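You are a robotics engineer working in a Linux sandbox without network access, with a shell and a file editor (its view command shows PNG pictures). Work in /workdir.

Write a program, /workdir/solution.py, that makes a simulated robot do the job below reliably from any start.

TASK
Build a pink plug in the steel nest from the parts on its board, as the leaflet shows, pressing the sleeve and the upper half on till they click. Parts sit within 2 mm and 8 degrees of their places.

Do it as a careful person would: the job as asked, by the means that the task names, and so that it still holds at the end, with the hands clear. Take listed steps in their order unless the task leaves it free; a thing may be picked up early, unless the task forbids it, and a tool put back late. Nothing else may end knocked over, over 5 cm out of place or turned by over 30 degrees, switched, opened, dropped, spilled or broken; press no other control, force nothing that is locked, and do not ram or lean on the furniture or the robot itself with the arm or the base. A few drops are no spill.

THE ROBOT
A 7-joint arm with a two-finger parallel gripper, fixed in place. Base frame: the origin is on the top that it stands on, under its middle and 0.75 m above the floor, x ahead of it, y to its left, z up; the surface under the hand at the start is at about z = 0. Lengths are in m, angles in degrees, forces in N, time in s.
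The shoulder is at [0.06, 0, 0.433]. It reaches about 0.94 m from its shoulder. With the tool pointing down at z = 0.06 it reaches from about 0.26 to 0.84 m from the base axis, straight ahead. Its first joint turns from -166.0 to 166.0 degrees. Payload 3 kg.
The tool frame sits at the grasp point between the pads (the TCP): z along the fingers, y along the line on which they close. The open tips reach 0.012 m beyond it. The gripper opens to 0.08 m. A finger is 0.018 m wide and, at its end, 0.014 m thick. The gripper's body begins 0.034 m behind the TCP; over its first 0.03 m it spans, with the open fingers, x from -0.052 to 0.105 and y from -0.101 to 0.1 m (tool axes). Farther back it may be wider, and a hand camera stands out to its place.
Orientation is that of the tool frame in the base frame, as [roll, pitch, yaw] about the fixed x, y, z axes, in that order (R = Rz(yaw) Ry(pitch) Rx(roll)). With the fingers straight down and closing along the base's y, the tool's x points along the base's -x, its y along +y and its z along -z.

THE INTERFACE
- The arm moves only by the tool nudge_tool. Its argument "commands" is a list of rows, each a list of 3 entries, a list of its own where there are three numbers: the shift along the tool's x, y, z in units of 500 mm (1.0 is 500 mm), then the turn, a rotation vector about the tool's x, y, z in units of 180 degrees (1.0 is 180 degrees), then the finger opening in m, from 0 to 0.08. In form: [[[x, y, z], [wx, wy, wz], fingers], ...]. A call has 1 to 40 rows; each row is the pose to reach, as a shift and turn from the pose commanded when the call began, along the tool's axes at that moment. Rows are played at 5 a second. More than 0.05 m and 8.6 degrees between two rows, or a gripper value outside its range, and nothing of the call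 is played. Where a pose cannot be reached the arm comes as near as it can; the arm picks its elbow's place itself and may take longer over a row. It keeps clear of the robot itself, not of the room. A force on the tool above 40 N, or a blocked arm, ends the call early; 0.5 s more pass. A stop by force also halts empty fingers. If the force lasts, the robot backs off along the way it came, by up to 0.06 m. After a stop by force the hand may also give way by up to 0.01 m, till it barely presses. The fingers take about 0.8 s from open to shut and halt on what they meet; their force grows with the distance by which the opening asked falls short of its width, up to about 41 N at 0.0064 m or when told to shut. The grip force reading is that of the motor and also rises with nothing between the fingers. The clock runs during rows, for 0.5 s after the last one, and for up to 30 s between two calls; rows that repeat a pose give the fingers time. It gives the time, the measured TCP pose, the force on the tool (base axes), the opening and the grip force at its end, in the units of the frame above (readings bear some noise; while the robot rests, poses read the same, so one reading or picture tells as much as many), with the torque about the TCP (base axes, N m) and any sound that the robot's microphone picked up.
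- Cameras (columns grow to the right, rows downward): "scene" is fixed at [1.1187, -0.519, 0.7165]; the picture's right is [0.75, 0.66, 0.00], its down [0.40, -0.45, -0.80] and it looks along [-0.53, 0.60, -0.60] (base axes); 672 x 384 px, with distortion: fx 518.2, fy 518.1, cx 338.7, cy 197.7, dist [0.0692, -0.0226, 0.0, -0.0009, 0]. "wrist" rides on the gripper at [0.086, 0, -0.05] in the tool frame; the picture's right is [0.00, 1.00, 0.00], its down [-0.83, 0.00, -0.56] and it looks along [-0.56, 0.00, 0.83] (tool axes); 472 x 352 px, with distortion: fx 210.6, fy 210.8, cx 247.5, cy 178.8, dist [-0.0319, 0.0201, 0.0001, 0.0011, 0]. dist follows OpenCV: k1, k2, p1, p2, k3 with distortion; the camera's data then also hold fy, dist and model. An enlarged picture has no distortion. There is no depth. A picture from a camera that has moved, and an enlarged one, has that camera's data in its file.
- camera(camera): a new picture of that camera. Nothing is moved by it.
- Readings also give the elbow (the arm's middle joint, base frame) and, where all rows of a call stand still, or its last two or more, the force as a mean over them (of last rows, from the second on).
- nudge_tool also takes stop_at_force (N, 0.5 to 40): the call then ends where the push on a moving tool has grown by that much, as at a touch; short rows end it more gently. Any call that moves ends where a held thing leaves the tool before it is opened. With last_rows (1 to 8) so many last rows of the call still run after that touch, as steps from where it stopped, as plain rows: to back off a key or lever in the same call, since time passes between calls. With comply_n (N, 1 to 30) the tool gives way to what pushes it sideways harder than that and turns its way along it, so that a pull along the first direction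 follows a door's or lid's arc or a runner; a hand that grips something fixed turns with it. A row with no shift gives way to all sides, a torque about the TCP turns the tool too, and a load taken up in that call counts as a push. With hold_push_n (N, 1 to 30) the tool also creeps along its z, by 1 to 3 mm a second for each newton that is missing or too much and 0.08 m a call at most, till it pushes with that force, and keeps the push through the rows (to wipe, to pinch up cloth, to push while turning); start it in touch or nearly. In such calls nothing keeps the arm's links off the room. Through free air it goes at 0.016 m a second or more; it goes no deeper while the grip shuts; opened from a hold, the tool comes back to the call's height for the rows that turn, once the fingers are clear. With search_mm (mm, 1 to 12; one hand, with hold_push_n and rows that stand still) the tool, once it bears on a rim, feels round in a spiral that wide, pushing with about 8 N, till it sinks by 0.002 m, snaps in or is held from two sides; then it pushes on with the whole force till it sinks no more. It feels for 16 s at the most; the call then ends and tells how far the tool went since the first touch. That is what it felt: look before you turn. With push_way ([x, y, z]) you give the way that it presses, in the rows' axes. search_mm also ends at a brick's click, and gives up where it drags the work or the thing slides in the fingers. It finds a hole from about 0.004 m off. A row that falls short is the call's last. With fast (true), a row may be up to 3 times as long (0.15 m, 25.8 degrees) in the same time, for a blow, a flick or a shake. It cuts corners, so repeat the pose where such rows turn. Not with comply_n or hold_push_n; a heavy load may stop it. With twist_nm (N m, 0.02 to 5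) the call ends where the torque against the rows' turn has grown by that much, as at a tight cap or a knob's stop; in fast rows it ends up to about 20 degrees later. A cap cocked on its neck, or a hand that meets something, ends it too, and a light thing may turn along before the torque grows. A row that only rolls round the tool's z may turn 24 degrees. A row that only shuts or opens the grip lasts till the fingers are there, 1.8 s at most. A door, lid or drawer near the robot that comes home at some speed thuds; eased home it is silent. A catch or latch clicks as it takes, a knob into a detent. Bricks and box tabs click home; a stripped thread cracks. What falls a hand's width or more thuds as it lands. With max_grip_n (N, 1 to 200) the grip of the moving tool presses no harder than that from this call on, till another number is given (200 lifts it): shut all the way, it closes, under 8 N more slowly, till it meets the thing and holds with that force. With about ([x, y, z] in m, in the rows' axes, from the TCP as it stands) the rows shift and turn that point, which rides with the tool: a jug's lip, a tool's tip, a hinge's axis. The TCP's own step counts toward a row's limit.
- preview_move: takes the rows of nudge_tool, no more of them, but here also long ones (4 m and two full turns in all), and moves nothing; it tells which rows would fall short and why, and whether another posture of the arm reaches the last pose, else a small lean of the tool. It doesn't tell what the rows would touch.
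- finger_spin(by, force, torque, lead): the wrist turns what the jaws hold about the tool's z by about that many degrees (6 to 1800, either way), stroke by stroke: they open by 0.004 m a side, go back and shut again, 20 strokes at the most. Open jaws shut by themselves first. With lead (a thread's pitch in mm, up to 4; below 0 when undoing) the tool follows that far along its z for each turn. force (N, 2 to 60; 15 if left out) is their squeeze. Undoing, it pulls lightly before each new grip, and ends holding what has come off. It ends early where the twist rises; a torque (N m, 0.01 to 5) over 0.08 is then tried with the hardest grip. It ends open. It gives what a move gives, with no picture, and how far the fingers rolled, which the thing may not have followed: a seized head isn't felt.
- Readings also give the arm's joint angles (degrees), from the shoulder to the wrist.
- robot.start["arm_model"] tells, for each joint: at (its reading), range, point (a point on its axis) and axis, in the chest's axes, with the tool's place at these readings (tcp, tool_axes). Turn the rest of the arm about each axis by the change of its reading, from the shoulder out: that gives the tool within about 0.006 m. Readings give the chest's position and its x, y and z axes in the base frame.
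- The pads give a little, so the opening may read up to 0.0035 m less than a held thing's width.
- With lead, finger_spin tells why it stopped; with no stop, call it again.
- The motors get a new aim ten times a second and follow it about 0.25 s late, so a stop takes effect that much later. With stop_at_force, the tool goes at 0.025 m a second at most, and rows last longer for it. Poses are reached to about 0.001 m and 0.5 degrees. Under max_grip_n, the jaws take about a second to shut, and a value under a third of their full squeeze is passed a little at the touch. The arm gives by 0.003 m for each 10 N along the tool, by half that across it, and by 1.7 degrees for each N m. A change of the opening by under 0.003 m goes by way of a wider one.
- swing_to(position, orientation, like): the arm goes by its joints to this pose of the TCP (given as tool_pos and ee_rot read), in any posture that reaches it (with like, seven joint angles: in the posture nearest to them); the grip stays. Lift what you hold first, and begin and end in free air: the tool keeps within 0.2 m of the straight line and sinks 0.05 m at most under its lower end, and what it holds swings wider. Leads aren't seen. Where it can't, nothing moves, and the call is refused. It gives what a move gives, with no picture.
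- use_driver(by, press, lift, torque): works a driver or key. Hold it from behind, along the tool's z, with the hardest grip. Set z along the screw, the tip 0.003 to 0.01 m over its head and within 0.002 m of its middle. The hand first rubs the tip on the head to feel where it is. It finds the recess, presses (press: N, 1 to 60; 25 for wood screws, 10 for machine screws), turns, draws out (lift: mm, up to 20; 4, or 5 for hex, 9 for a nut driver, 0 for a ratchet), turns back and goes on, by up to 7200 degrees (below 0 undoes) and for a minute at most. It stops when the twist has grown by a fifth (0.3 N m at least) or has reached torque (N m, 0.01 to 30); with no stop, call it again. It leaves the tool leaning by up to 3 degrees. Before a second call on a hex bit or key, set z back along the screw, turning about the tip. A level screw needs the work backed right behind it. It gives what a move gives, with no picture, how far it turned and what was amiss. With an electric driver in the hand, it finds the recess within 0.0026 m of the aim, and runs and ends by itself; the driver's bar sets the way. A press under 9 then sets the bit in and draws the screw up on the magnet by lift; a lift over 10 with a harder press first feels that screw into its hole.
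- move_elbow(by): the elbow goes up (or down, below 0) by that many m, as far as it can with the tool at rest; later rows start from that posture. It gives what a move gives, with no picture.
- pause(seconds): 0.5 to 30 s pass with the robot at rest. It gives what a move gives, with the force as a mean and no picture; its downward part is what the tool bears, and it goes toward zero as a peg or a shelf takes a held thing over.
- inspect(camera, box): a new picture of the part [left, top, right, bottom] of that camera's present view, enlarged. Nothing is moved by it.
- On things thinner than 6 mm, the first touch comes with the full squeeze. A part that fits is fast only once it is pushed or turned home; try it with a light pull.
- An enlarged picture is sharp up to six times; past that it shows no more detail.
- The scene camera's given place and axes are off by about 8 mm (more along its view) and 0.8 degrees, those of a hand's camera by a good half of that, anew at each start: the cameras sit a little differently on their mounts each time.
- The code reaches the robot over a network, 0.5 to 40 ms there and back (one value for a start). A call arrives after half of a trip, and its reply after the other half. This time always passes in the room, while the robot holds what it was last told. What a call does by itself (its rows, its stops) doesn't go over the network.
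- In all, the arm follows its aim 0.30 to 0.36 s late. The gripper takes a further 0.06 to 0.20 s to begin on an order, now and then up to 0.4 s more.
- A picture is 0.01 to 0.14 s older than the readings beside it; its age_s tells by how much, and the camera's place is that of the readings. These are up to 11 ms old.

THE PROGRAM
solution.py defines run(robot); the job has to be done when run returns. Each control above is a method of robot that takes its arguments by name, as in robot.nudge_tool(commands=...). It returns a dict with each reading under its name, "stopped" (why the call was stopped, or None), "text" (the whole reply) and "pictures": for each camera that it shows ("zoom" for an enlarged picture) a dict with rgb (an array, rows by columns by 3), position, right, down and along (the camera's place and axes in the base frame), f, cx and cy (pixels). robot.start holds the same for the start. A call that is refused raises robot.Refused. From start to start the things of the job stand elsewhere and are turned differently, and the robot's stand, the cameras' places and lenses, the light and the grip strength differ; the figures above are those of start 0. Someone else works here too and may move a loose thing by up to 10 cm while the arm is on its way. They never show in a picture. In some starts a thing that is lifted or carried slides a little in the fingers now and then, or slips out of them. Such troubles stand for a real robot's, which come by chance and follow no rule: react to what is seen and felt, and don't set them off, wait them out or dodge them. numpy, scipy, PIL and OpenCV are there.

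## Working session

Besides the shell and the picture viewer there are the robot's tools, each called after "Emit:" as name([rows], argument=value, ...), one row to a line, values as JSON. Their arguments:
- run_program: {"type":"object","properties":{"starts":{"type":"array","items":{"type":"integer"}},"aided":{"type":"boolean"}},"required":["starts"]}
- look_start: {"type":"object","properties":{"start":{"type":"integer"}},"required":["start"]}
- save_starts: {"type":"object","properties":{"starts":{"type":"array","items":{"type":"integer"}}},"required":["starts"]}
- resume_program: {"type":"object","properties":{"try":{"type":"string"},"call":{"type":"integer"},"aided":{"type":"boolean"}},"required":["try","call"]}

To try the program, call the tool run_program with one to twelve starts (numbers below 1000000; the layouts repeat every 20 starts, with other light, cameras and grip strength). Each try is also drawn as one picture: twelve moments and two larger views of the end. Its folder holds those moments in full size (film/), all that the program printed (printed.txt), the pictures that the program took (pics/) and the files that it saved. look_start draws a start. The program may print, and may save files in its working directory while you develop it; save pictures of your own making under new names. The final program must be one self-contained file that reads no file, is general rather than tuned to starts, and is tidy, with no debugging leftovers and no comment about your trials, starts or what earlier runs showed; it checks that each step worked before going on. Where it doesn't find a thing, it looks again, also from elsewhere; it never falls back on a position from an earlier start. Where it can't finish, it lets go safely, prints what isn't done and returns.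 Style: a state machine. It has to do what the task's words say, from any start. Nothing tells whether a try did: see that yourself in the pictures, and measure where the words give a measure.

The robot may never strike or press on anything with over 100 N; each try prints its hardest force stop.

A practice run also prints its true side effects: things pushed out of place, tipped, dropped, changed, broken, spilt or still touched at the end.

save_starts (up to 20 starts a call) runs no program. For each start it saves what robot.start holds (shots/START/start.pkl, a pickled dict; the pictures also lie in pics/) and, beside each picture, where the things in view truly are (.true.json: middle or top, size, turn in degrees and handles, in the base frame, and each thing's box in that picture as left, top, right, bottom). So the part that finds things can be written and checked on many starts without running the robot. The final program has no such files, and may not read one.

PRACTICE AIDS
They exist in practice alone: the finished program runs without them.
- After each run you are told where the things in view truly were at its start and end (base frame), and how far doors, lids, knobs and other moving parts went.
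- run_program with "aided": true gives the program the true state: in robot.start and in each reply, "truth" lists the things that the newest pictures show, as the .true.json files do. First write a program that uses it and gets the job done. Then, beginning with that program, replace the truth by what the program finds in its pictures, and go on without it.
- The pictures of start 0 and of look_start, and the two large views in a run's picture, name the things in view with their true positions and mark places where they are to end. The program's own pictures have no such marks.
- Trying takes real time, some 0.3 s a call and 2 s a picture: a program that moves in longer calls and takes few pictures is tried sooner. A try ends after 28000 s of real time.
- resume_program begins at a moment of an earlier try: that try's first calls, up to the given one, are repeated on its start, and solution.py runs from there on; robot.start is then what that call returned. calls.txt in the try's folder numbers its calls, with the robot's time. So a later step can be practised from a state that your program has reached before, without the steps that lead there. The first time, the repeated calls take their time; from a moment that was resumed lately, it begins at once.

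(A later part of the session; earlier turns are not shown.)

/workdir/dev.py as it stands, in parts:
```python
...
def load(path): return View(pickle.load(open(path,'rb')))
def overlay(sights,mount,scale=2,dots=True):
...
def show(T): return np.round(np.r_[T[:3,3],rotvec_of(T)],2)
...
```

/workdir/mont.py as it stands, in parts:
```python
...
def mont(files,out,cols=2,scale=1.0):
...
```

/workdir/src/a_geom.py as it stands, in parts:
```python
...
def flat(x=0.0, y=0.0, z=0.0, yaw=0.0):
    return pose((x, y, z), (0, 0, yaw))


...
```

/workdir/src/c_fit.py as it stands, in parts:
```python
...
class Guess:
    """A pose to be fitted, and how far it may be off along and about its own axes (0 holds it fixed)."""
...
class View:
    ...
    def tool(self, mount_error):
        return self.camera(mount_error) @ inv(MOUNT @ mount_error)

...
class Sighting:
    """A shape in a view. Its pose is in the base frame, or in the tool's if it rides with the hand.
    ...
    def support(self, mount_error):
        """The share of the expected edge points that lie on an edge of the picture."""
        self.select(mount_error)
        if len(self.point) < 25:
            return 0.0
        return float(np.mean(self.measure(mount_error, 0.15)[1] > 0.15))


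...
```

```bash
cd /workdir && ls -la && ls src runs && cat src/a_geom.py src/b_models.py
```

```text
total 16344
drwxr-xr-x  7 agent agent    4096 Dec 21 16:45 .
drwxr-xr-x 22 root  root     4096 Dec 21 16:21 ..
-rw-r--r--  1 agent agent     503 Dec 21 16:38 HP.pkl
-rw-r--r--  1 agent agent    1431 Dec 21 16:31 cal0.py
-rw-r--r--  1 agent agent     176 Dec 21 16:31 d003.npy
-rw-r--r--  1 agent agent     899 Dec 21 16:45 dev.py
-rw-r--r--  1 agent agent    2683 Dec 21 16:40 fit5.pkl
-rw-r--r--  1 agent agent    1868 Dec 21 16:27 lib0.py
-rw-r--r--  1 agent agent     256 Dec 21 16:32 m003.npy
-rw-r--r--  1 agent agent     256 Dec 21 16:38 m004.npy
-rw-r--r--  1 agent agent     256 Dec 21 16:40 m005.npy
-rw-r--r--  1 agent agent 3903656 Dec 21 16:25 m_scene0.png
-rw-r--r--  1 agent agent 3936961 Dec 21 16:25 m_scene1.png
-rw-r--r--  1 agent agent     588 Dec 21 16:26 mont.py
-rw-r--r--  1 agent agent    1136 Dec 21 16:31 ortho.py
drwxr-xr-x  2 agent agent    4096 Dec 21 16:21 pics
-rw-r--r--  1 agent agent    5356 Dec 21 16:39 pm.py
drwxr-xr-x  6 agent agent    4096 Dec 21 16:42 runs
-rw-r--r--  1 agent agent    2721 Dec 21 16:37 shapefit.py
drwxr-xr-x 22 agent agent    4096 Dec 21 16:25 shots
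-rw-r--r--  1 agent agent    3266 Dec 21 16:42 solution.py
drwxr-xr-x  2 agent agent    4096 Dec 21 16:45 src
drwxr-xr-x  3 agent agent    4096 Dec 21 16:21 start0
-rw-r--r--  1 agent agent     651 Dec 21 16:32 t1.py
-rw-r--r--  1 agent agent     598 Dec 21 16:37 t2.py
-rw-r--r--  1 agent agent     883 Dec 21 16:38 t3.py
-rw-r--r--  1 agent agent    1136 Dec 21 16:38 t4.py
-rw-r--r--  1 agent agent    1688 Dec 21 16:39 t5.py
-rw-r--r--  1 agent agent     626 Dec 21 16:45 t6.py
-rw-r--r--  1 agent agent     546 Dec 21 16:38 tri.py
-rw-r--r--  1 agent agent 1614715 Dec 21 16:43 v.png
-rw-r--r--  1 agent agent 3370824 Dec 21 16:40 v2.png
-rw-r--r--  1 agent agent 1363799 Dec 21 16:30 v3.png
-rw-r--r--  1 agent agent 2414089 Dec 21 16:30 v4.png
runs:
002_start0
003_start0
004_start0
005_start11

src:
a_geom.py
b_models.py
c_fit.py
import cv2
import numpy as np
from scipy.spatial import ConvexHull
from scipy.spatial.transform import Rotation

# ---------------------------------------------------------------- poses (mm, degrees)


def pose(xyz=(0, 0, 0), rotvec=(0, 0, 0)):
    T = np.eye(4)
    T[:3, :3] = Rotation.from_rotvec(np.array(rotvec, float), degrees=True).as_matrix()
    T[:3, 3] = xyz
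    return T


def flat(x=0.0, y=0.0, z=0.0, yaw=0.0):
    return pose((x, y, z), (0, 0, yaw))


def inv(T):
    return np.linalg.inv(T)


def move(T, points):
    return np.asarray(points, float) @ T[:3, :3].T + T[:3, 3]


def rotvec_of(T):
    return Rotation.from_matrix(T[:3, :3]).as_rotvec(degrees=True)


def yaw_of(T):
    return np.degrees(np.arctan2(T[1, 0] - T[0, 1], T[0, 0] + T[1, 1]))


def tilt_of(T):
    return np.degrees(np.arccos(np.clip(T[2, 2], -1, 1)))


def unit(v):
    return v / np.maximum(np.linalg.norm(v, axis=-1, keepdims=True), 1e-12)


# ---------------------------------------------------------------- shapes made of convex pieces


class Shape:
    """A union of convex pieces, with points sampled along its outer edges."""

    def __init__(self, pieces, spacing=0.7):
        self.pieces = [np.array(p, float) for p in pieces]
        hulls = [ConvexHull(p) for p in self.pieces]
        planes = [np.unique(h.equations.round(6), axis=0) for h in hulls]
        self.first = np.cumsum([0] + [len(p) for p in planes[:-1]])
        self.planes = np.vstack(planes)
        self.corners = np.vstack(self.pieces)
        self.middle = (self.corners.min(0) + self.corners.max(0)) / 2
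        rows = []
        for hull in hulls:
            for i, near in enumerate(hull.neighbors):
                for k, j in enumerate(near):
                    n1, n2 = hull.equations[i, :3], hull.equations[j, :3]
                    if j > i and n1 @ n2 < 0.9999:
                        a, b = hull.points[np.delete(hull.simplices[i], k)]
                        count = int(round(np.linalg.norm(b - a) / spacing))
                        rows += [np.r_[a + (b - a) * (s + 0.5) / count, unit(b - a), n1, n2]
                                 for s in range(count)]
        p, d, n1, n2 = np.split(np.array(rows), 4, axis=1)
        over1 = unit(n2 - n1 * np.sum(n1 * n2, 1, keepdims=True))
        over2 = unit(n1 - n2 * np.sum(n1 * n2, 1, keepdims=True))
        seam = self.contains(p + 0.1 * over1 - 0.001 * n1) | self.contains(p + 0.1 * over2 - 0.001 * n2)
        self.point, self.along, self.n1, self.n2 = (v[~seam] for v in (p, d, n1, n2))
        self.sharp = np.sum(self.n1 * self.n2, 1) < 0.6

    def distance(self, points):
        """A lower bound of the points' distance from the shape, negative inside it."""
        side = points @ self.planes[:, :3].T + self.planes[:, 3]
        return np.maximum.reduceat(side, self.first, axis=1).min(1)

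    def contains(self, points):
        return self.distance(points) < 0

    def hides(self, eye, points, grow=-0.05):
        """Tells for each point whether the shape lies between it and the eye."""
        start = self.planes[:, :3] @ eye + self.planes[:, 3] - grow
        rate = (points - eye) @ self.planes[:, :3].T
        rate[rate == 0] = 1e-9
        cross = -start / rate
        enter = np.maximum.reduceat(np.where(rate < 0, cross, 0), self.first, axis=1)
        leave = np.minimum.reduceat(np.where(rate > 0, cross, 1), self.first, axis=1)
        return (enter < leave).any(1)

    def edges_seen_from(self, eye):
        """Indices of the edge points on the outline or on a crease."""
        sight = unit(eye - self.point)
        f1, f2 = np.sum(sight * self.n1, 1), np.sum(sight * self.n2, 1)
        index = np.flatnonzero(((f1 > 0) != (f2 > 0)) | (self.sharp & (f1 > 0)))
        return index[~self.hides(eye, self.point[index])]


def box(x0, x1, y0, y1, z0, z1):
    return [(x, y, z) for x in (x0, x1) for y in (y0, y1) for z in (z0, z1)]


def prism(corners, z0, z1):
    return [(x, y, z) for x, y in corners for z in (z0, z1)]


def ring(radius, count=24):
    angle = np.arange(count) * 2 * np.pi / count
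    return radius * np.c_[np.cos(angle), np.sin(angle)]


def mirrored(pieces):
    return [np.array(p) * (s, 1, 1) for p in pieces for s in (1, -1)]

# ---------------------------------------------------------------- the kit and the hand
# Every part has y along the plug, from the cord to the blades, and z up as it lies in the open lower half.

RIM = 7.92          # height of a plug half
POCKET_X = 6.32     # the pins lie this far to either side
NEST_FLOOR, POST_TOP = 21.75, 35.5
BOARD_THICK, STAND_HIGH = 9.0, 10.0
TIP = 12.25         # the finger tips reach this far beyond the TCP


def half_pieces():
    """What both plug halves have: floor, walls with blade slots and cord notch, and the screw boss."""
    outer = np.array([(12.3, 21.35), (13.3, 20.9), (13.66, 19.9), (13.66, -3.2), (13.2, -4.8), (10.1, -8.4),
                      (8.76, -11.2), (8.43, -14.15), (9.02, -16.6), (10.35, -19.0), (11.62, -20.25), (11.62, -21.35)])
    inner = np.array([(12.03, 20.12), (12.35, 19.98), (12.43, 19.65), (12.43, -3.03), (12.1, -4.2), (9.05, -7.73),
                      (7.56, -10.86), (7.18, -14.23), (7.87, -17.05), (9.36, -19.74), (9.7, -20.1), (9.7, -20.12)])
    spans = [slice(i, i + 2) for i in range(len(outer) - 1)]
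    walls = [prism([*outer[s], *inner[s]], 0.85, RIM) for s in spans]
    walls += [prism([(7.26, 21.35), (7.26, 20.12), outer[0], inner[0]], 0.85, RIM),
              prism([(4.93, -21.35), (4.93, -20.12), outer[-1], inner[-1]], 0.85, RIM)]
    floor = [[(side * x, y, z) for edge, z in ((outer, 0.85), (inner, 0)) for x, y in edge[s] for side in (1, -1)]
             for s in spans]
    return mirrored(walls) + floor + [
        box(-5.38, 5.38, 20.12, 21.35, 0.85, RIM), box(-8, 8, 20.12, 21.35, 0.85, 4.7),
        box(-6, 6, -21.35, -20.12, 0.85, 4.55), prism(ring(3.44) + (0, 1.53), 0.85, RIM),
        prism(ring(1.7, 12) + (0, 1.53), RIM, RIM + 0.02)]


def pocket_pieces():
    """The ribs and the two chamfered pin pockets of the lower half."""
    cheeks = [[(POCKET_X + side * x, y, z) for x, z in ((3.4, 0.85), (3.4, 3.3), (4.63, 4.67), (4.63, 0.85))
               for y in (6.42, 16.2)] for side in (1, -1)]
    back = [(POCKET_X + x, y, z) for y, z in ((7.6, 0.85), (7.6, 3.3), (6.42, 4.67), (6.42, 0.85)) for x in (-4.63, 4.63)]
    return mirrored(cheeks + [back, box(9.45, 12.5, 16.2, 17.4, 0.85, 7.04)]) + [
        box(-0.52, 0.52, -9.6, 20.12, 0.85, 7.35), box(-3.19, 3.19, 16.2, 17.4, 0.85, 7.04),
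        box(-12.5, 12.5, 16.2, 17.4, 0.85, 4.72), box(-8.2, 8.2, -10.95, -9.8, 0.85, 5.2)]


def pin_pieces():
    blade = [(-6.34, 2.62), (-6.34, 9.02), (12.89, 9.02), (14.14, 8.5), (14.66, 7.25), (14.66, 4.39), (14.14, 3.14),
             (12.89, 2.62)]
    screw = (0, -10.25)
    return [box(-2.9, 2.9, -14.3, -6.34, 0, 6.55), [(x, y, z) for x in (-0.63, 0.63) for y, z in blade],
            prism(ring(2.55, 16) + screw, 8.0, 9.0) + prism(ring(1.55, 16) + screw, 9.0, 9.65),
            prism(ring(1.27, 12) + screw, 6.55, 8.0),
            [(x, 10.6 + y, 5.82 + z) for x in (-0.65, 0.65) for y, z in ring(1.3, 10)]]


def sleeve_pieces():
    def turned(*profile):
        return [(x, y, z) for y, radius in profile for x, z in ring(radius)]
    return [turned((-11.5, 3.84), (-5.5, 4.88), (5.5, 4.88), (6.4, 4.2)), turned((6.4, 3.06), (9.8, 3.06)),
            box(-4.43, 4.43, 9.8, 11.5, -4.43, 4.43), turned((-11.52, 2.75), (-11.5, 2.75))]


def nest_pieces():
    def post(inside, outside):
        return [(inside, NEST_FLOOR), (inside, 31.3), (outside - 0.93 * np.sign(outside), POST_TOP),
                (outside, POST_TOP), (outside, NEST_FLOOR)]
    posts = [[(x, y, z) for x, z in post(14.26, 18.12) for y in (13.98, 24.25)],
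             [(x, y, z) for y, z in post(20.36, 24.25) for x in (9.59, 14.26)],
             [(x, y, z) for x, z in post(12.13, 16.02) for y in (-27.34, -19.05)],
             [(x, y, z) for y, z in post(-23.38, -27.34) for x in (7.61, 12.13)]]
    plate = box(-51.9, 51.9, -41.85, 41.85, 0, 12.3) + box(-50.45, 50.45, -40.4, 40.4, 12.3, 13.77)
    return [plate, box(-19.74, 19.74, -31.74, 27.75, 13.77, NEST_FLOOR), box(*LABEL, 13.77, 13.9)] + mirrored(posts)


def finger_pieces():
    """One finger, with its grooved pad's face at y = 0."""
    tip = [(8.8, 7.9), (7.55, 10.95), (4.5, TIP)]
    lower = [(x, 0, z) for x, z in tip + [(8.8, 5.83), (2.13, 5.83), (2.13, TIP)]]
    lower += [(x, 1.46, z) for x, z in tip + [(0, TIP), (0, 3.62), (8.8, 3.62)]]
    upper = [(x, 0, z) for x in (2.13, 8.8) for z in (-5.15, 1.41)] + [(x, 1.46, z) for x in (0, 8.8) for z in (-5.15, 3.62)]
    section = [(side * x, z) for x, z in tip + [(8.8, -5.15)] for side in (1, -1)]
    stem = [(side * x, y + out, z) for x, out, z in ((8.86, 0, -5.15), (10.43, 10.0, -22.6))
            for side in (1, -1) for y in (7.68, 15.34)]
    return mirrored([lower, upper]) + [[(x, y, z) for x, z in section for y in (1.46, 14.34)], stem]


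LABEL = (-13.95, 13.95, -41.4, -32.9)
LOWER = Shape(half_pieces() + pocket_pieces())
UPPER = Shape(half_pieces() + [prism(ring(2.75, 16) + (0, 1.53), -0.02, 0)])
PIN = Shape(pin_pieces(), 0.5)
SLEEVE = Shape(sleeve_pieces(), 0.5)
NEST = Shape(nest_pieces(), 1.0)
FINGER = Shape(finger_pieces())
MOUNT = pose((86.2, 0, -50.6), (0, -34.22, 0)) @ flat(yaw=90)    # the hand camera in the tool frame
FLIP = pose(rotvec=(0, 180, 0))
```

```bash
cd /workdir && cat src/c_fit.py dev.py lib0.py mont.py
```

```text
# ---------------------------------------------------------------- pictures and edge fitting

EDGE_FLOOR, EDGE_HALF = 0.025, 0.08     # contrasts at which an edge begins to count, and counts half
READING_NOISE = (0.13, 0.13, 0.13, 0.03, 0.03, 0.03)


class Guess:
    """A pose to be fitted, and how far it may be off along and about its own axes (0 holds it fixed)."""

    def __init__(self, T, slack=(0, 0, 0, 0, 0, 0)):
        self.T = T.copy()
        self.prior = T.copy()
        self.slack = np.array(slack, float)


class View:
    """A picture with the camera pose that came with it."""

    def __init__(self, picture):
        self.rgb = picture["rgb"].astype(np.float32) / 255
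        self.image = cv2.GaussianBlur(np.sqrt(self.rgb + 0.01), (0, 0), 0.7)
        self.size = np.array(self.rgb.shape[1::-1])
        self.focal = np.array([picture["f"], picture.get("fy", picture["f"])])
        self.centre = np.array([picture["cx"], picture["cy"]])
        self.dist = picture.get("dist", np.zeros(5))
        axes = np.array([picture["right"], picture["down"], picture["along"]]).T
        self.given = np.eye(4)
        self.given[:3, :3] = Rotation.from_matrix(axes).as_matrix()
        self.given[:3, 3] = 1000 * np.array(picture["position"])
        self.jitter = Guess(np.eye(4), READING_NOISE)

    def camera(self, mount_error):
        return self.given @ mount_error @ self.jitter.T

    def tool(self, mount_error):
        return self.camera(mount_error) @ inv(MOUNT @ mount_error)

    def pixels(self, points):
        """Projects points given in the camera's frame."""
        depth = np.maximum(points[..., 2], 1.0)
        x, y = points[..., 0] / depth, points[..., 1] / depth
        k1, k2, p1, p2, k3 = self.dist
        r2 = np.minimum(x * x + y * y, 4.0)
        k = 1 + r2 * (k1 + r2 * (k2 + r2 * k3))
        bent = (x * k + 2 * p1 * x * y + p2 * (r2 + 2 * x * x), y * k + p1 * (r2 + 2 * y * y) + 2 * p2 * x * y)
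        return np.stack(bent, -1) * self.focal + self.centre

    def shows(self, uv, margin=3):
        return ((uv > margin) & (uv < self.size - 1 - margin)).all(-1)

    def sample(self, image, uv):
        uv = uv.astype(np.float32)
        return cv2.remap(image, uv[..., 0], uv[..., 1], cv2.INTER_LINEAR, borderMode=cv2.BORDER_REPLICATE)

    def on_plane(self, image, plane, half, cell):
        """Redraws the image on the x-y plane of a pose in the camera's frame; also tells which cells it covers."""
        ticks = np.arange(-half, half + 1) * cell
        points = move(plane, np.stack([*np.meshgrid(ticks, ticks), np.zeros((len(ticks),) * 2)], -1))
        uv = self.pixels(points)
        seen = self.shows(uv, 1) & (points[..., 2] > 10)
        if seen.any():
            image = cv2.GaussianBlur(image, (0, 0), max(0.3, 0.4 * cell * self.focal[0] / np.median(points[seen, 2])))
        return self.sample(image, uv), seen

    def edge_offsets(self, uv, normal, width):
        """For each point, the offset along its normal to the likeliest edge, and that edge's weight."""
        reach = int(2.5 * width) + 3
        steps = np.arange(-reach, reach + 1)
        line = uv[:, None] + steps[None, :, None] * normal[:, None]
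        tangent = normal[:, None, ::-1] * (1, -1)
        profile = sum(self.sample(self.image, line + t * tangent) for t in (-1.5, 0, 1.5)) / 3
        slope = np.linalg.norm(profile[:, 2:] - profile[:, :-2], axis=2)
        left, mid, right = slope[:, :-2], slope[:, 1:-1], slope[:, 2:]
        peak = (mid > left) & (mid >= right) & (mid > EDGE_FLOOR)
        offset = steps[2:-2] + 0.5 * (left - right) / np.minimum(left - 2 * mid + right, -1e-6)
        weight = peak * mid / (mid + EDGE_HALF) * np.exp(-0.5 * (offset / width) ** 2)
        rows, best = np.arange(len(uv)), weight.argmax(1)
        return np.where(weight[rows, best] > 0, offset[rows, best], 0), weight[rows, best]


class Sighting:
    """A shape in a view. Its pose is in the base frame, or in the tool's if it rides with the hand.
    Hiders are the shapes that may stand in front of it, with their poses in the base frame."""

    def __init__(self, view, shape, guess, in_hand=False, hiders=()):
        self.view, self.shape, self.guess, self.in_hand, self.hiders = view, shape, guess, in_hand, hiders
        self.point = self.along = np.zeros((0, 3))

    def frame(self, mount_error):
        """The frame of its pose, seen from the camera."""
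        return inv(MOUNT @ mount_error if self.in_hand else self.view.camera(mount_error))

    def select(self, mount_error, clip=True):
        """Chooses the edge points that are in sight."""
        T = self.frame(mount_error) @ self.guess.T
        index = self.shape.edges_seen_from(inv(T)[:3, 3])
        points = move(T, self.shape.point[index])
        keep = (points[:, 2] > 10) & (self.view.shows(self.view.pixels(points)) | (not clip))
        for shape, place in self.hiders:
            local = inv(place) @ self.view.camera(mount_error)
            keep[keep] = ~shape.hides(local[:3, 3], move(local, points[keep]), grow=0.15)
        self.point, self.along = self.shape.point[index[keep]], self.shape.along[index[keep]]

    def measure(self, mount_error, width_mm):
        """Edge offsets, their weights, and their derivatives by the shape's pose and by the camera's."""
        T = self.frame(mount_error) @ self.guess.T
        q = move(T, self.point)
        uv = self.view.pixels(q)
        tangent = self.view.pixels(q + 0.05 * self.along @ T[:3, :3].T) - uv
        normal = unit(tangent)[:, ::-1] * (1, -1)
        grad = np.stack([np.sum((self.view.pixels(q + 0.01 * e) - uv) * normal, 1) for e in np.eye(3)], 1) / 0.01
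        scale = self.view.focal[0] / max(10.0, np.median(q[:, 2]))
        offset, weight = self.view.edge_offsets(uv, normal, max(0.9, width_mm * scale))
        weight *= np.minimum(1, np.linalg.norm(tangent, axis=1) / (0.025 * scale))
        local = grad @ T[:3, :3]
        by_pose = np.c_[local, np.radians(np.cross(self.point, local))]
        by_camera = -np.c_[grad, np.radians(np.cross(q, grad))]
        return offset, weight, by_pose, by_camera

    def support(self, mount_error):
        """The share of the expected edge points that lie on an edge of the picture."""
        self.select(mount_error)
        if len(self.point) < 25:
            return 0.0
        return float(np.mean(self.measure(mount_error, 0.15)[1] > 0.15))


def fit(sightings, mount, widths=(0.8, 0.5, 0.3, 0.15), jitter=False):
    """Moves the guesses until the shapes' edges meet those of the pictures. The mount error is a guess too;
    with jitter, each view's own pose may give by the noise of its reading."""
    guesses = [mount] + [s.guess for s in sightings] + [s.view.jitter for s in sightings if jitter]
    guesses = list({id(g): g for g in guesses}.values())
    columns = {id(g): 6 * i + np.arange(6) for i, g in enumerate(guesses)}
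    slack = np.concatenate([g.slack for g in guesses])
    free = slack > 0
    pull = 1 / slack[free] ** 2
    for width in widths:
        for s in sightings:
            s.select(mount.T)
        for _ in range(3):
            H, b = np.zeros((len(slack), len(slack))), np.zeros(len(slack))
            for s in sightings:
                if len(s.point) < 5:
                    continue
                offset, weight, by_pose, by_camera = s.measure(mount.T, width)
                J = np.zeros((len(offset), len(slack)))
                J[:, columns[id(mount)]], J[:, columns[id(s.guess)]] = by_camera, by_pose
                if jitter and not s.in_hand:
                    J[:, columns[id(s.view.jitter)]] = by_camera
                weight = weight * 0.1 * min(1, 0.3 / width) ** 2
                H += J.T @ (J * weight[:, None])
                b += J.T @ (weight * offset)
            drift = [inv(g.prior) @ g.T for g in guesses]
            drift = np.concatenate([np.r_[d[:3, 3], rotvec_of(d)] for d in drift])
            step = np.zeros(len(slack))
            step[free] = np.linalg.solve(H[np.ix_(free, free)] + np.diag(pull), b[free] - pull * drift[free])
            for g, d in zip(guesses, step.reshape(-1, 6)):
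                g.T = g.T @ pose(d[:3], d[3:])


def slide(sighting, mount_error, trials, plane, reach, cell):
    """Slides the shape, from each trial pose, over a plane through its middle, by up to reach either way.
    Returns the score and the pose of each trial's best match, the best first."""
    view, shape = sighting.view, sighting.shape
    plane_seen = sighting.frame(mount_error) @ plane
    eye = inv(plane_seen)[:3, 3]

    def cast(points):
        return (eye + (points - eye) * eye[2] / (eye[2] - points[:, 2:]))[:, :2] / cell

    stencils = []
    for T in trials:
        trial = Sighting(view, shape, Guess(T), sighting.in_hand, sighting.hiders)
        trial.select(mount_error, clip=False)
        if len(trial.point) >= 25:
            spots = cast(move(inv(plane) @ T, trial.point))
            ahead = cast(move(inv(plane) @ T, trial.point + 0.05 * trial.along)) - spots
            stencils.append((T, spots, 2 * np.arctan2(ahead[:, 1], ahead[:, 0])))
    if not stencils:
        return []
    radius = min(250, int(max(np.abs(spots).max() for _, spots, _ in stencils)) + 2)
    steps = int(reach / cell)
    image, seen = view.on_plane(view.image, plane_seen, radius + steps, cell)
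    gx, gy = cv2.Scharr(image, -1, 1, 0) / 16, cv2.Scharr(image, -1, 0, 1) / 16
    field = np.dstack([np.sum(gy * gy - gx * gx, 2), np.sum(-2 * gx * gy, 2)])
    strength = np.sqrt(np.linalg.norm(field, axis=2, keepdims=True)) + 1e-6
    field = cv2.GaussianBlur(field * seen[..., None] / (strength * (strength + EDGE_HALF)), (0, 0), 0.8)
    found = []
    for T, spots, angle in stencils:
        stencil = np.zeros((2 * radius + 1, 2 * radius + 1, 2), np.float32)
        cols, rows = np.clip(np.round(spots).astype(int) + radius, 0, 2 * radius).T
        np.add.at(stencil, (rows, cols), np.c_[np.cos(angle), np.sin(angle)] / len(angle))
        _, score, _, (col, row) = cv2.minMaxLoc(cv2.matchTemplate(field.astype(np.float32), stencil, cv2.TM_CCORR))
        found.append((score, plane @ flat((col - steps) * cell, (row - steps) * cell) @ inv(plane) @ T))
    return sorted(found, key=lambda f: -f[0])


def board_candidates(view, cell=4.0):
    """Where a wooden board with a steel plate in its middle may lie on the dark cloth; the likeliest first."""
    middle, half, radius = flat(350, 0, BOARD_THICK), int(850 / cell), int(215 / cell)
    red, green, blue = np.moveaxis(view.rgb + 0.02, 2, 0)
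    total = red + green + blue
    wood = np.clip((green - blue) / total, -0.02, 0.09) - 1.5 * np.clip((red - green) / total - 0.12, 0, 0.06)
    image, seen = view.on_plane(wood.astype(np.float32), inv(view.given) @ middle, half, cell)
    seen = seen.astype(np.float32)
    image *= seen
    x, y = np.meshgrid(*[np.arange(-radius, radius + 1) * cell] * 2)
    found = []
    for yaw in range(-90, 90, 5):
        u, v = np.abs(move(flat(yaw=-yaw), np.dstack([x, y, 0 * x]))[..., :2]).transpose(2, 0, 1)
        area = ((u < 185) & (v < 100)).astype(np.float32)
        board = ((u < 160) & (v < 75) & ((u > 52) | (v > 42))).astype(np.float32)
        n, nb, s, ss, sb = (cv2.matchTemplate(a, b, cv2.TM_CCORR) for a, b in (
            (seen, area), (seen, board), (image, area), (image * image, area), (image, board)))
        n = np.maximum(n, 1)
        spread = np.maximum(ss - s * s / n, 1e-4 * n) * np.maximum(nb - nb * nb / n, 1)
        score = (sb - s * nb / n) / np.sqrt(spread) * n / area.sum()
        _, best, _, (col, row) = cv2.minMaxLoc(score)
        found.append((best, middle @ flat((col + radius - half) * cell, (row + radius - half) * cell, 0, yaw)))
    return distinct(sorted(found, key=lambda f: -f[0]), 60)


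def distinct(found, apart):
    """Drops the (score, pose) pairs that lie near one that comes earlier in the list."""
    kept = []
    for score, T in found:
        if all(np.linalg.norm(T[:3, 3] - other[:3, 3]) > apart for _, other in kept):
            kept.append((score, T))
    return kept

import pickle,glob,os,sys
for _f in ('a_geom','b_models','c_fit'):
    exec(open(f'/workdir/src/{_f}.py').read())
from mont import mont
def load(path): return View(pickle.load(open(path,'rb')))
def overlay(sights,mount,scale=2,dots=True):
    if not isinstance(sights,list): sights=[sights]
    v=sights[0].view
    im=cv2.resize((v.rgb[:,:,::-1]*255).astype(np.uint8),None,fx=scale,fy=scale,interpolation=cv2.INTER_CUBIC)
    for s in sights:
        s.select(mount)
        if len(s.point)<5: continue
        uv=v.pixels(move(s.frame(mount)@s.guess.T,s.point))
        off,w,_,_=s.measure(mount,0.15)
        for p,k in zip(uv,w):
            cv2.circle(im,tuple(((p+0.5)*scale*16-8).astype(int)),18 if scale>=2 else 10,(0,255,0) if k>0.15 else (255,0,0),-1,cv2.LINE_AA,4)
    return im
def show(T): return np.round(np.r_[T[:3,3],rotvec_of(T)],2)
np.set_printoptions(suppress=True,linewidth=160)
import numpy as np, cv2, pickle
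from scipy.spatial.transform import Rotation as Rot
def save(name, pic):
    pickle.dump(pic, open(name+'.pkl','wb'))
    cv2.imwrite(name+'.png', pic['rgb'][:,:,::-1])
class Arm:
    def __init__(s, robot):
        s.r=robot; s.last=robot.start
        s.p=np.array(robot.start['tool_pos']); s.R=Rot.from_euler('xyz',robot.start['ee_rot'],degrees=True)
        s.g=0.08
    def go(s,p,R=None,g=None,step=0.04,**kw):
        p=np.array(p,float); R=s.R if R is None else R; g=s.g if g is None else g
        d=s.R.inv().apply(p-s.p); w=(s.R.inv()*R).as_rotvec(degrees=True)
        n=int(max(1,np.ceil(np.linalg.norm(d)/step),np.ceil(np.linalg.norm(w)/8)))
        rows=[[list(d*(i+1)/n/0.5),list(w*(i+1)/n/180),g] for i in range(n)]
        s.last=s.r.nudge_tool(commands=rows,**kw)
        s.p=p;s.R=R;s.g=g
        return s.last
def down(yaw,tilt=0):
    return Rot.from_euler('z',yaw,degrees=True)*Rot.from_euler('xyz',[180,0,180],degrees=True)*Rot.from_euler('y',tilt,degrees=True)
def proj(pic,P):
    P=np.atleast_2d(P)-pic['position']
    x=P@pic['right']; y=P@pic['down']; z=P@pic['along']
    x=x/z;y=y/z
    if 'dist' in pic:
        k1,k2,p1,p2,k3=pic['dist']; r2=x*x+y*y; k=1+k1*r2+k2*r2*r2+k3*r2**3
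        x,y=x*k+2*p1*x*y+p2*(r2+2*x*x), y*k+p1*(r2+2*y*y)+2*p2*x*y
    return np.c_[pic['cx']+pic['f']*x, pic['cy']+pic.get('fy',pic['f'])*y]
def zoom(robot,a,cam,P,rad,name):
    pic=robot.camera(camera=cam)['pictures'][cam]
    uv=proj(pic,P)[0]; d=(np.array(P)-pic['position'])@pic['along']; h=pic['f']*rad/d
    H,W=pic['rgb'].shape[:2]
    w=h*W/H
    box=[max(0,uv[0]-w),max(0,uv[1]-h),min(W,uv[0]+w),min(H,uv[1]+h)]
    r=robot.inspect(camera=cam,box=[int(round(b)) for b in box])
    z=r['pictures']['zoom']; z['tool_pos']=a.last['tool_pos']; z['ee_rot']=a.last['ee_rot']; z['box']=box
    save(name,z)
    return z
import sys,cv2,numpy as np
def mont(files,out,cols=2,scale=1.0):
    ims=[cv2.imread(f) if isinstance(f,str) else f for f in files]
    ims=[cv2.resize(i,None,fx=scale,fy=scale,interpolation=cv2.INTER_CUBIC) for i in ims]
    h=max(i.shape[0] for i in ims); w=max(i.shape[1] for i in ims)
    rows=(len(ims)+cols-1)//cols
    a=np.zeros((rows*h,cols*w,3),np.uint8)
    for k,i in enumerate(ims):
        a[k//cols*h:k//cols*h+i.shape[0],k%cols*w:k%cols*w+i.shape[1]]=i
    cv2.imwrite(out,a)
if __name__=='__main__':
    mont(sys.argv[4:],sys.argv[1],int(sys.argv[2]),float(sys.argv[3]))
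```

View /workdir/start0/pics/000_scene.png

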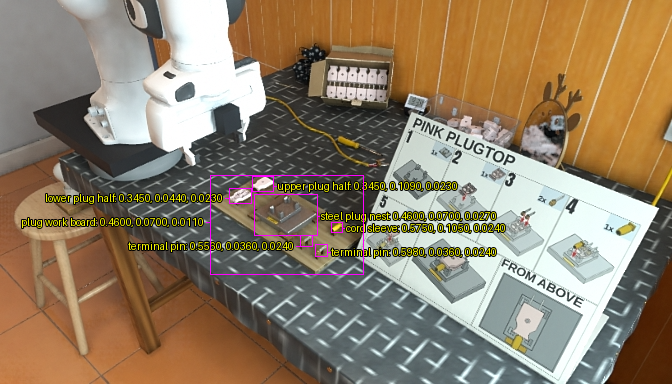

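View /workdir/start0/pics/000_wrist.png

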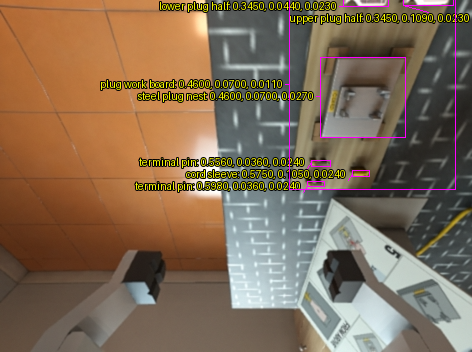

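```bash
cd /workdir && ls runs/003_start0 runs/004_start0 runs/005_start11 && cat solution.py && cat t5.py | head -50
```

```text
runs/003_start0:
calls.txt
f_a.pkl
f_a.png
f_b.pkl
f_b.png
f_b2.pkl
f_b2.png
f_c.pkl
f_c.png
f_d.pkl
f_d.png
f_d2.pkl
f_d2.png
f_w.pkl
f_w.png
f_w0.pkl
f_w0.png
film
film.png
low_-90_obl.pkl
low_-90_obl.png
low_-90_top.pkl
low_-90_top.png
low_0_obl.pkl
low_0_obl.png
low_0_top.pkl
low_0_top.png
low_180_obl.pkl
low_180_obl.png
low_90_obl.pkl
low_90_obl.png
low_90_top.pkl
low_90_top.png
nest_-90_obl.pkl
nest_-90_obl.png
nest_-90_top.pkl
nest_-90_top.png
nest_0_obl.pkl
nest_0_obl.png
nest_0_top.pkl
nest_0_top.png
nest_180_obl.pkl
nest_180_obl.png
nest_180_top.pkl
nest_180_top.png
nest_90_obl.pkl
nest_90_obl.png
nest_90_top.pkl
nest_90_top.png
pics
pin_0_obl.pkl
pin_0_obl.png
pin_180_obl.pkl
pin_180_obl.png
pin_180_top.pkl
pin_180_top.png
pin_90_obl.pkl
pin_90_obl.png
printed.txt
slv_0_obl.pkl
slv_0_obl.png
slv_180_obl.pkl
slv_180_obl.png
slv_180_top.pkl
slv_180_top.png
solution.py
up_-90_obl.pkl
up_-90_obl.png
up_-90_top.pkl
up_-90_top.png
up_0_obl.pkl
up_0_obl.png
up_0_top.pkl
up_0_top.png
up_180_obl.pkl
up_180_obl.png
up_90_obl.pkl
up_90_obl.png
up_90_top.pkl
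up_90_top.png

runs/004_start0:
board_0.pkl
board_0.png
board_180.pkl
board_180.png
board_90.pkl
board_90.png
calls.txt
film
film.png
fin_0_1.pkl
fin_0_1.png
fin_12_1.pkl
fin_12_1.png
fin_30_-1.pkl
fin_30_-1.png
fin_30_1.pkl
fin_30_1.png
fin_50_-1.pkl
fin_50_-1.png
fin_50_1.pkl
fin_50_1.png
fin_80_-1.pkl
fin_80_-1.png
fin_80_1.pkl
fin_80_1.png
low_-90_tilt.pkl
low_-90_tilt.png
low_45_tilt.pkl
low_45_tilt.png
low_90_tilt.pkl
low_90_tilt.png
nest_-45_far.pkl
nest_-45_far.png
nest_-45_tilt.pkl
nest_-45_tilt.png
nest_-90_far.pkl
nest_-90_far.png
nest_-90_tilt.pkl
nest_-90_tilt.png
nest_0_far.pkl
nest_0_far.png
nest_0_tilt.pkl
nest_0_tilt.png
nest_135_far.pkl
nest_135_far.png
nest_135_tilt.pkl
nest_135_tilt.png
nest_180_far.pkl
nest_180_far.png
nest_180_tilt.pkl
nest_180_tilt.png
nest_180_up.pkl
nest_180_up.png
nest_45_far.pkl
nest_45_far.png
nest_45_tilt.pkl
nest_45_tilt.png
nest_90_far.pkl
nest_90_far.png
nest_90_tilt.pkl
nest_90_tilt.png
pics
pin_-90_tilt.pkl
pin_-90_tilt.png
pin_0_tilt.pkl
pin_0_tilt.png
pin_45_tilt.pkl
pin_45_tilt.png
pin_90_tilt.pkl
pin_90_tilt.png
printed.txt
slv_-90_tilt.pkl
slv_-90_tilt.png
slv_0_tilt.pkl
slv_0_tilt.png
slv_90_tilt.pkl
slv_90_tilt.png
solution.py
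touch0.pkl
touch0.png
touch1.pkl
touch1.png
up_-90_tilt.pkl
up_-90_tilt.png
up_45_tilt.pkl
up_45_tilt.png
up_90_tilt.pkl
up_90_tilt.png

runs/005_start11:
base.pkl
base.png
calls.txt
film
film.png
pics
printed.txt
side.pkl
side.png
solution.py
stand.pkl
stand.png
import numpy as np, cv2, pickle
from scipy.spatial.transform import Rotation as Rot
def save(name, pic):
    pickle.dump(pic, open(name+'.pkl','wb'))
    cv2.imwrite(name+'.png', pic['rgb'][:,:,::-1])
class Arm:
    def __init__(s, robot):
        s.r=robot; s.last=robot.start
        s.p=np.array(robot.start['tool_pos']); s.R=Rot.from_euler('xyz',robot.start['ee_rot'],degrees=True)
        s.g=0.08
    def go(s,p,R=None,g=None,step=0.04,**kw):
        p=np.array(p,float); R=s.R if R is None else R; g=s.g if g is None else g
        d=s.R.inv().apply(p-s.p); w=(s.R.inv()*R).as_rotvec(degrees=True)
        n=int(max(1,np.ceil(np.linalg.norm(d)/step),np.ceil(np.linalg.norm(w)/8)))
        rows=[[list(d*(i+1)/n/0.5),list(w*(i+1)/n/180),g] for i in range(n)]
        s.last=s.r.nudge_tool(commands=rows,**kw)
        s.p=p;s.R=R;s.g=g
        return s.last
def down(yaw,tilt=0):
    return Rot.from_euler('z',yaw,degrees=True)*Rot.from_euler('xyz',[180,0,180],degrees=True)*Rot.from_euler('y',tilt,degrees=True)
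def proj(pic,P):
    P=np.atleast_2d(P)-pic['position']
    x=P@pic['right']; y=P@pic['down']; z=P@pic['along']
    x=x/z;y=y/z
    if 'dist' in pic:
        k1,k2,p1,p2,k3=pic['dist']; r2=x*x+y*y; k=1+k1*r2+k2*r2*r2+k3*r2**3
        x,y=x*k+2*p1*x*y+p2*(r2+2*x*x), y*k+p1*(r2+2*y*y)+2*p2*x*y
    return np.c_[pic['cx']+pic['f']*x, pic['cy']+pic.get('fy',pic['f'])*y]
def zoom(robot,a,cam,P,rad,name):
    pic=robot.camera(camera=cam)['pictures'][cam]
    uv=proj(pic,P)[0]; d=(np.array(P)-pic['position'])@pic['along']; h=pic['f']*rad/d
    H,W=pic['rgb'].shape[:2]
    w=h*W/H
    box=[max(0,uv[0]-w),max(0,uv[1]-h),min(W,uv[0]+w),min(H,uv[1]+h)]
    r=robot.inspect(camera=cam,box=[int(round(b)) for b in box])
    z=r['pictures']['zoom']; z['tool_pos']=a.last['tool_pos']; z['ee_rot']=a.last['ee_rot']; z['box']=box
    save(name,z)
    return z
def run(robot):
    a=Arm(robot)
    th={t['name']:t for t in robot.start['truth']} if isinstance(robot.start['truth'],list) else robot.start['truth']
    n=th['steel plug nest']; c=np.array(n['centre']); yaw=n['yaw']; B=Rot.from_euler('z',yaw,degrees=True)
    def W(x,y,z): 
        p=c+B.apply([x,y,0]); p[2]=z; return p
    a.go([*a.p[:2],0.31])
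    a.go(W(0,0,0.31),down(yaw+90)); a.go(W(0,0,0.15))
    for nm,(x,y) in (('low',(-0.115,-0.026)),('up',(-0.115,0.039))):
        for dy in (0,90,180,-90):
            rows=[]
            for z in (0.075,0.033):
                R=down(yaw+dy); p=W(x,y,z)
                w=(a.R.inv()*R).as_rotvec(degrees=True)
                if dy==-90: w=np.array([0,0,180.])
                rows.append([list(a.R.inv().apply(p-a.p)/0.5),list(w/180),0.05])
            r=robot.preview_move(commands=rows); print(nm,dy,r['text'].replace('\n',' | ')[:400], list(r.keys()) if dy==0 and nm=='low' else '')
    a.go(W(0.02,0,0.2),down(yaw+180)); robot.nudge_tool(commands=[[[0,0,0],[0,0,0],0.08]]*2)
    save('base',robot.camera(camera='wrist')['pictures']['wrist'])
    a.go(W(0.02,0,0.1),down(yaw+90));a.go(W(0.02,0,0.1),down(yaw+0))
    pic=robot.start['pictures']['scene']; d=a.p-pic['position']; az=np.degrees(np.arctan2(d[1],d[0]))
    a.go(a.p,down(az-90))
    zoom(robot,a,'scene',a.p+[0,0,0.1],0.16,'side')
    zoom(robot,a,'scene',[0.1,0,0.1],0.2,'stand')
from pm import *
mount=Guess(np.load('m004.npy'),[5,5,5,1,1,1])
s3=[5,5,5,0,0,5]; s2=[5,5,0,0,0,5]
g=Guess(flat(344.5,44.1,19),s2); gu=Guess(flat(344.5,109.1,26.95)@pose(rotvec=(0,180,0)),s3)
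gp=Guess(flat(555.5,36,19),s3); gs=Guess(flat(574.5,105,23.8),s3); gn=Guess(flat(459.5,70,9),s2)
SH=[Sighting(v,None,g) for v in views('low_*')]+[Sighting(v,None,gu) for v in views('up_*')]
SPN=[Sighting(v,None,gp) for v in views('pin_*')]; SS=[Sighting(v,None,gs) for v in views('slv_*')]; SN=[Sighting(v,None,gn) for v in views('nest_*')]
SF=[]
for v in views('fin_*'):
    gap={'80':79.9,'50':50,'30':29.9,'12':11.9,'0':0}[v.name.split('_')[1]]
    if gap==0: continue
    for s in ((1,-1) if gap<20 else (int(v.name.split('_')[2]),)):
        SF.append(Sighting(v,None,Guess(flat(0,s*gap/2,0,90-90*s)),True))
G=[(half,HP,SH),(pin,PP,SPN),(sleeve,SP,SS),(nest,NP,SN),(finger,FP,SF)]
shapefit(G[1:],Guess(mount.T),(0.5,0.35),sig=0.2,fixed=('b0',) if 0 else ())
shapefit(G,mount,(0.3,0.2,0.12),sig=0.2)
print(show(mount.T)); 
for q in (g,gu,gp,gs,gn): print(show(q.T))
for b,P,S in G: pp(P); print([round(s.support(mount.T),2) for s in S])
np.save('m005.npy',mount.T); pickle.dump(([P for _,P,_ in G],[q.T for q in (g,gu,gp,gs,gn)]),open('fit5.pkl','wb'))
for S in (SH,SPN,SS,SN):
  for s in S:
    g2=Guess(s.guess.T,[5,5,0,0,0,5]); fit([Sighting(s.view,s.shape,g2)],Guess(mount.T),widths=(0.3,0.15,0.1)); print(s.view.name,np.round(g2.T[:2,3]-s.guess.T[:2,3],2),round(yaw_of(inv(s.guess.T)@g2.T),2),end='; ')
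mont([overlay(s,mount.T) for s in [SH[0],SH[3],SPN[0],SPN[-1],SS[0],SS[-1]]],'v.png',2,0.9)
mont([overlay(s,mount.T) for s in [SN[0],SN[3],SN[-1],SN[-2],SF[0],SF[-1]]],'v2.png',2,0.9)
```

```bash
cd /workdir && cat > t7.py <<'E'
from dev import *
import time
M=np.load('m005.npy')
P={'low':(LOWER,flat(344.48,44.06,19)),'up':(UPPER,flat(344.52,109.07,27)@FLIP),'pin':(PIN,flat(555.44,36.07,18.8)),'slv':(SLEEVE,flat(574.3,105.3,23.74)),'nest':(NEST,flat(459.47,70.68,9))}
ims=[]
for nm,f in (('low','003_start0/low_90_obl'),('up','003_start0/up_90_obl'),('pin','003_start0/pin_0_obl'),('slv','003_start0/slv_0_obl'),('nest','003_start0/nest_0_obl'),('nest','003_start0/nest_90_obl')):
    v=load(f'runs/{f}.pkl'); sh,T=P[nm]
    s=Sighting(v,sh,Guess(T,[5,5,0,0,0,5])); t=time.time(); fit([s],Guess(M)); print(nm,show(s.guess.T),s.support(M),time.time()-t, show(v.tool(M)))
    ims.append(overlay(s,M))
mont(ims,'v.png',2,0.9)
E
python3 t7.py
```

```text
low [344.73  44.55  19.     0.     0.     0.05] 0.9069572506286673 0.07018327713012695 [ 345.11   65.82   69.63  127.02 -127.4    -0.21]
up [344.47 109.14  27.    -0.02 180.    -0.  ] 0.7381615598885793 0.0474085807800293 [ 344.11  130.52   69.64  127.02 -127.39   -0.22]
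pin [555.41  36.01  18.8    0.     0.     0.03] 0.9358974358974359 0.020742416381835938 [ 554.98   35.23   70.86    0.23 -179.98   -0.21]
slv [574.33 105.54  23.74   0.     0.    -0.18] 0.9829059829059829 0.017734766006469727 [ 573.88  105.41   70.66    0.21 -179.97   -0.21]
nest [459.43  70.78   9.     0.     0.    -0.01] 0.8353960396039604 0.03407621383666992 [ 478.74   71.02   74.6    -0.31 -179.93   -0.02]
nest [459.47  70.59   9.     0.     0.     0.  ] 0.8250728862973761 0.0313260555267334 [ 460.01   90.31   75.31  126.99 -127.39   -0.21]
```

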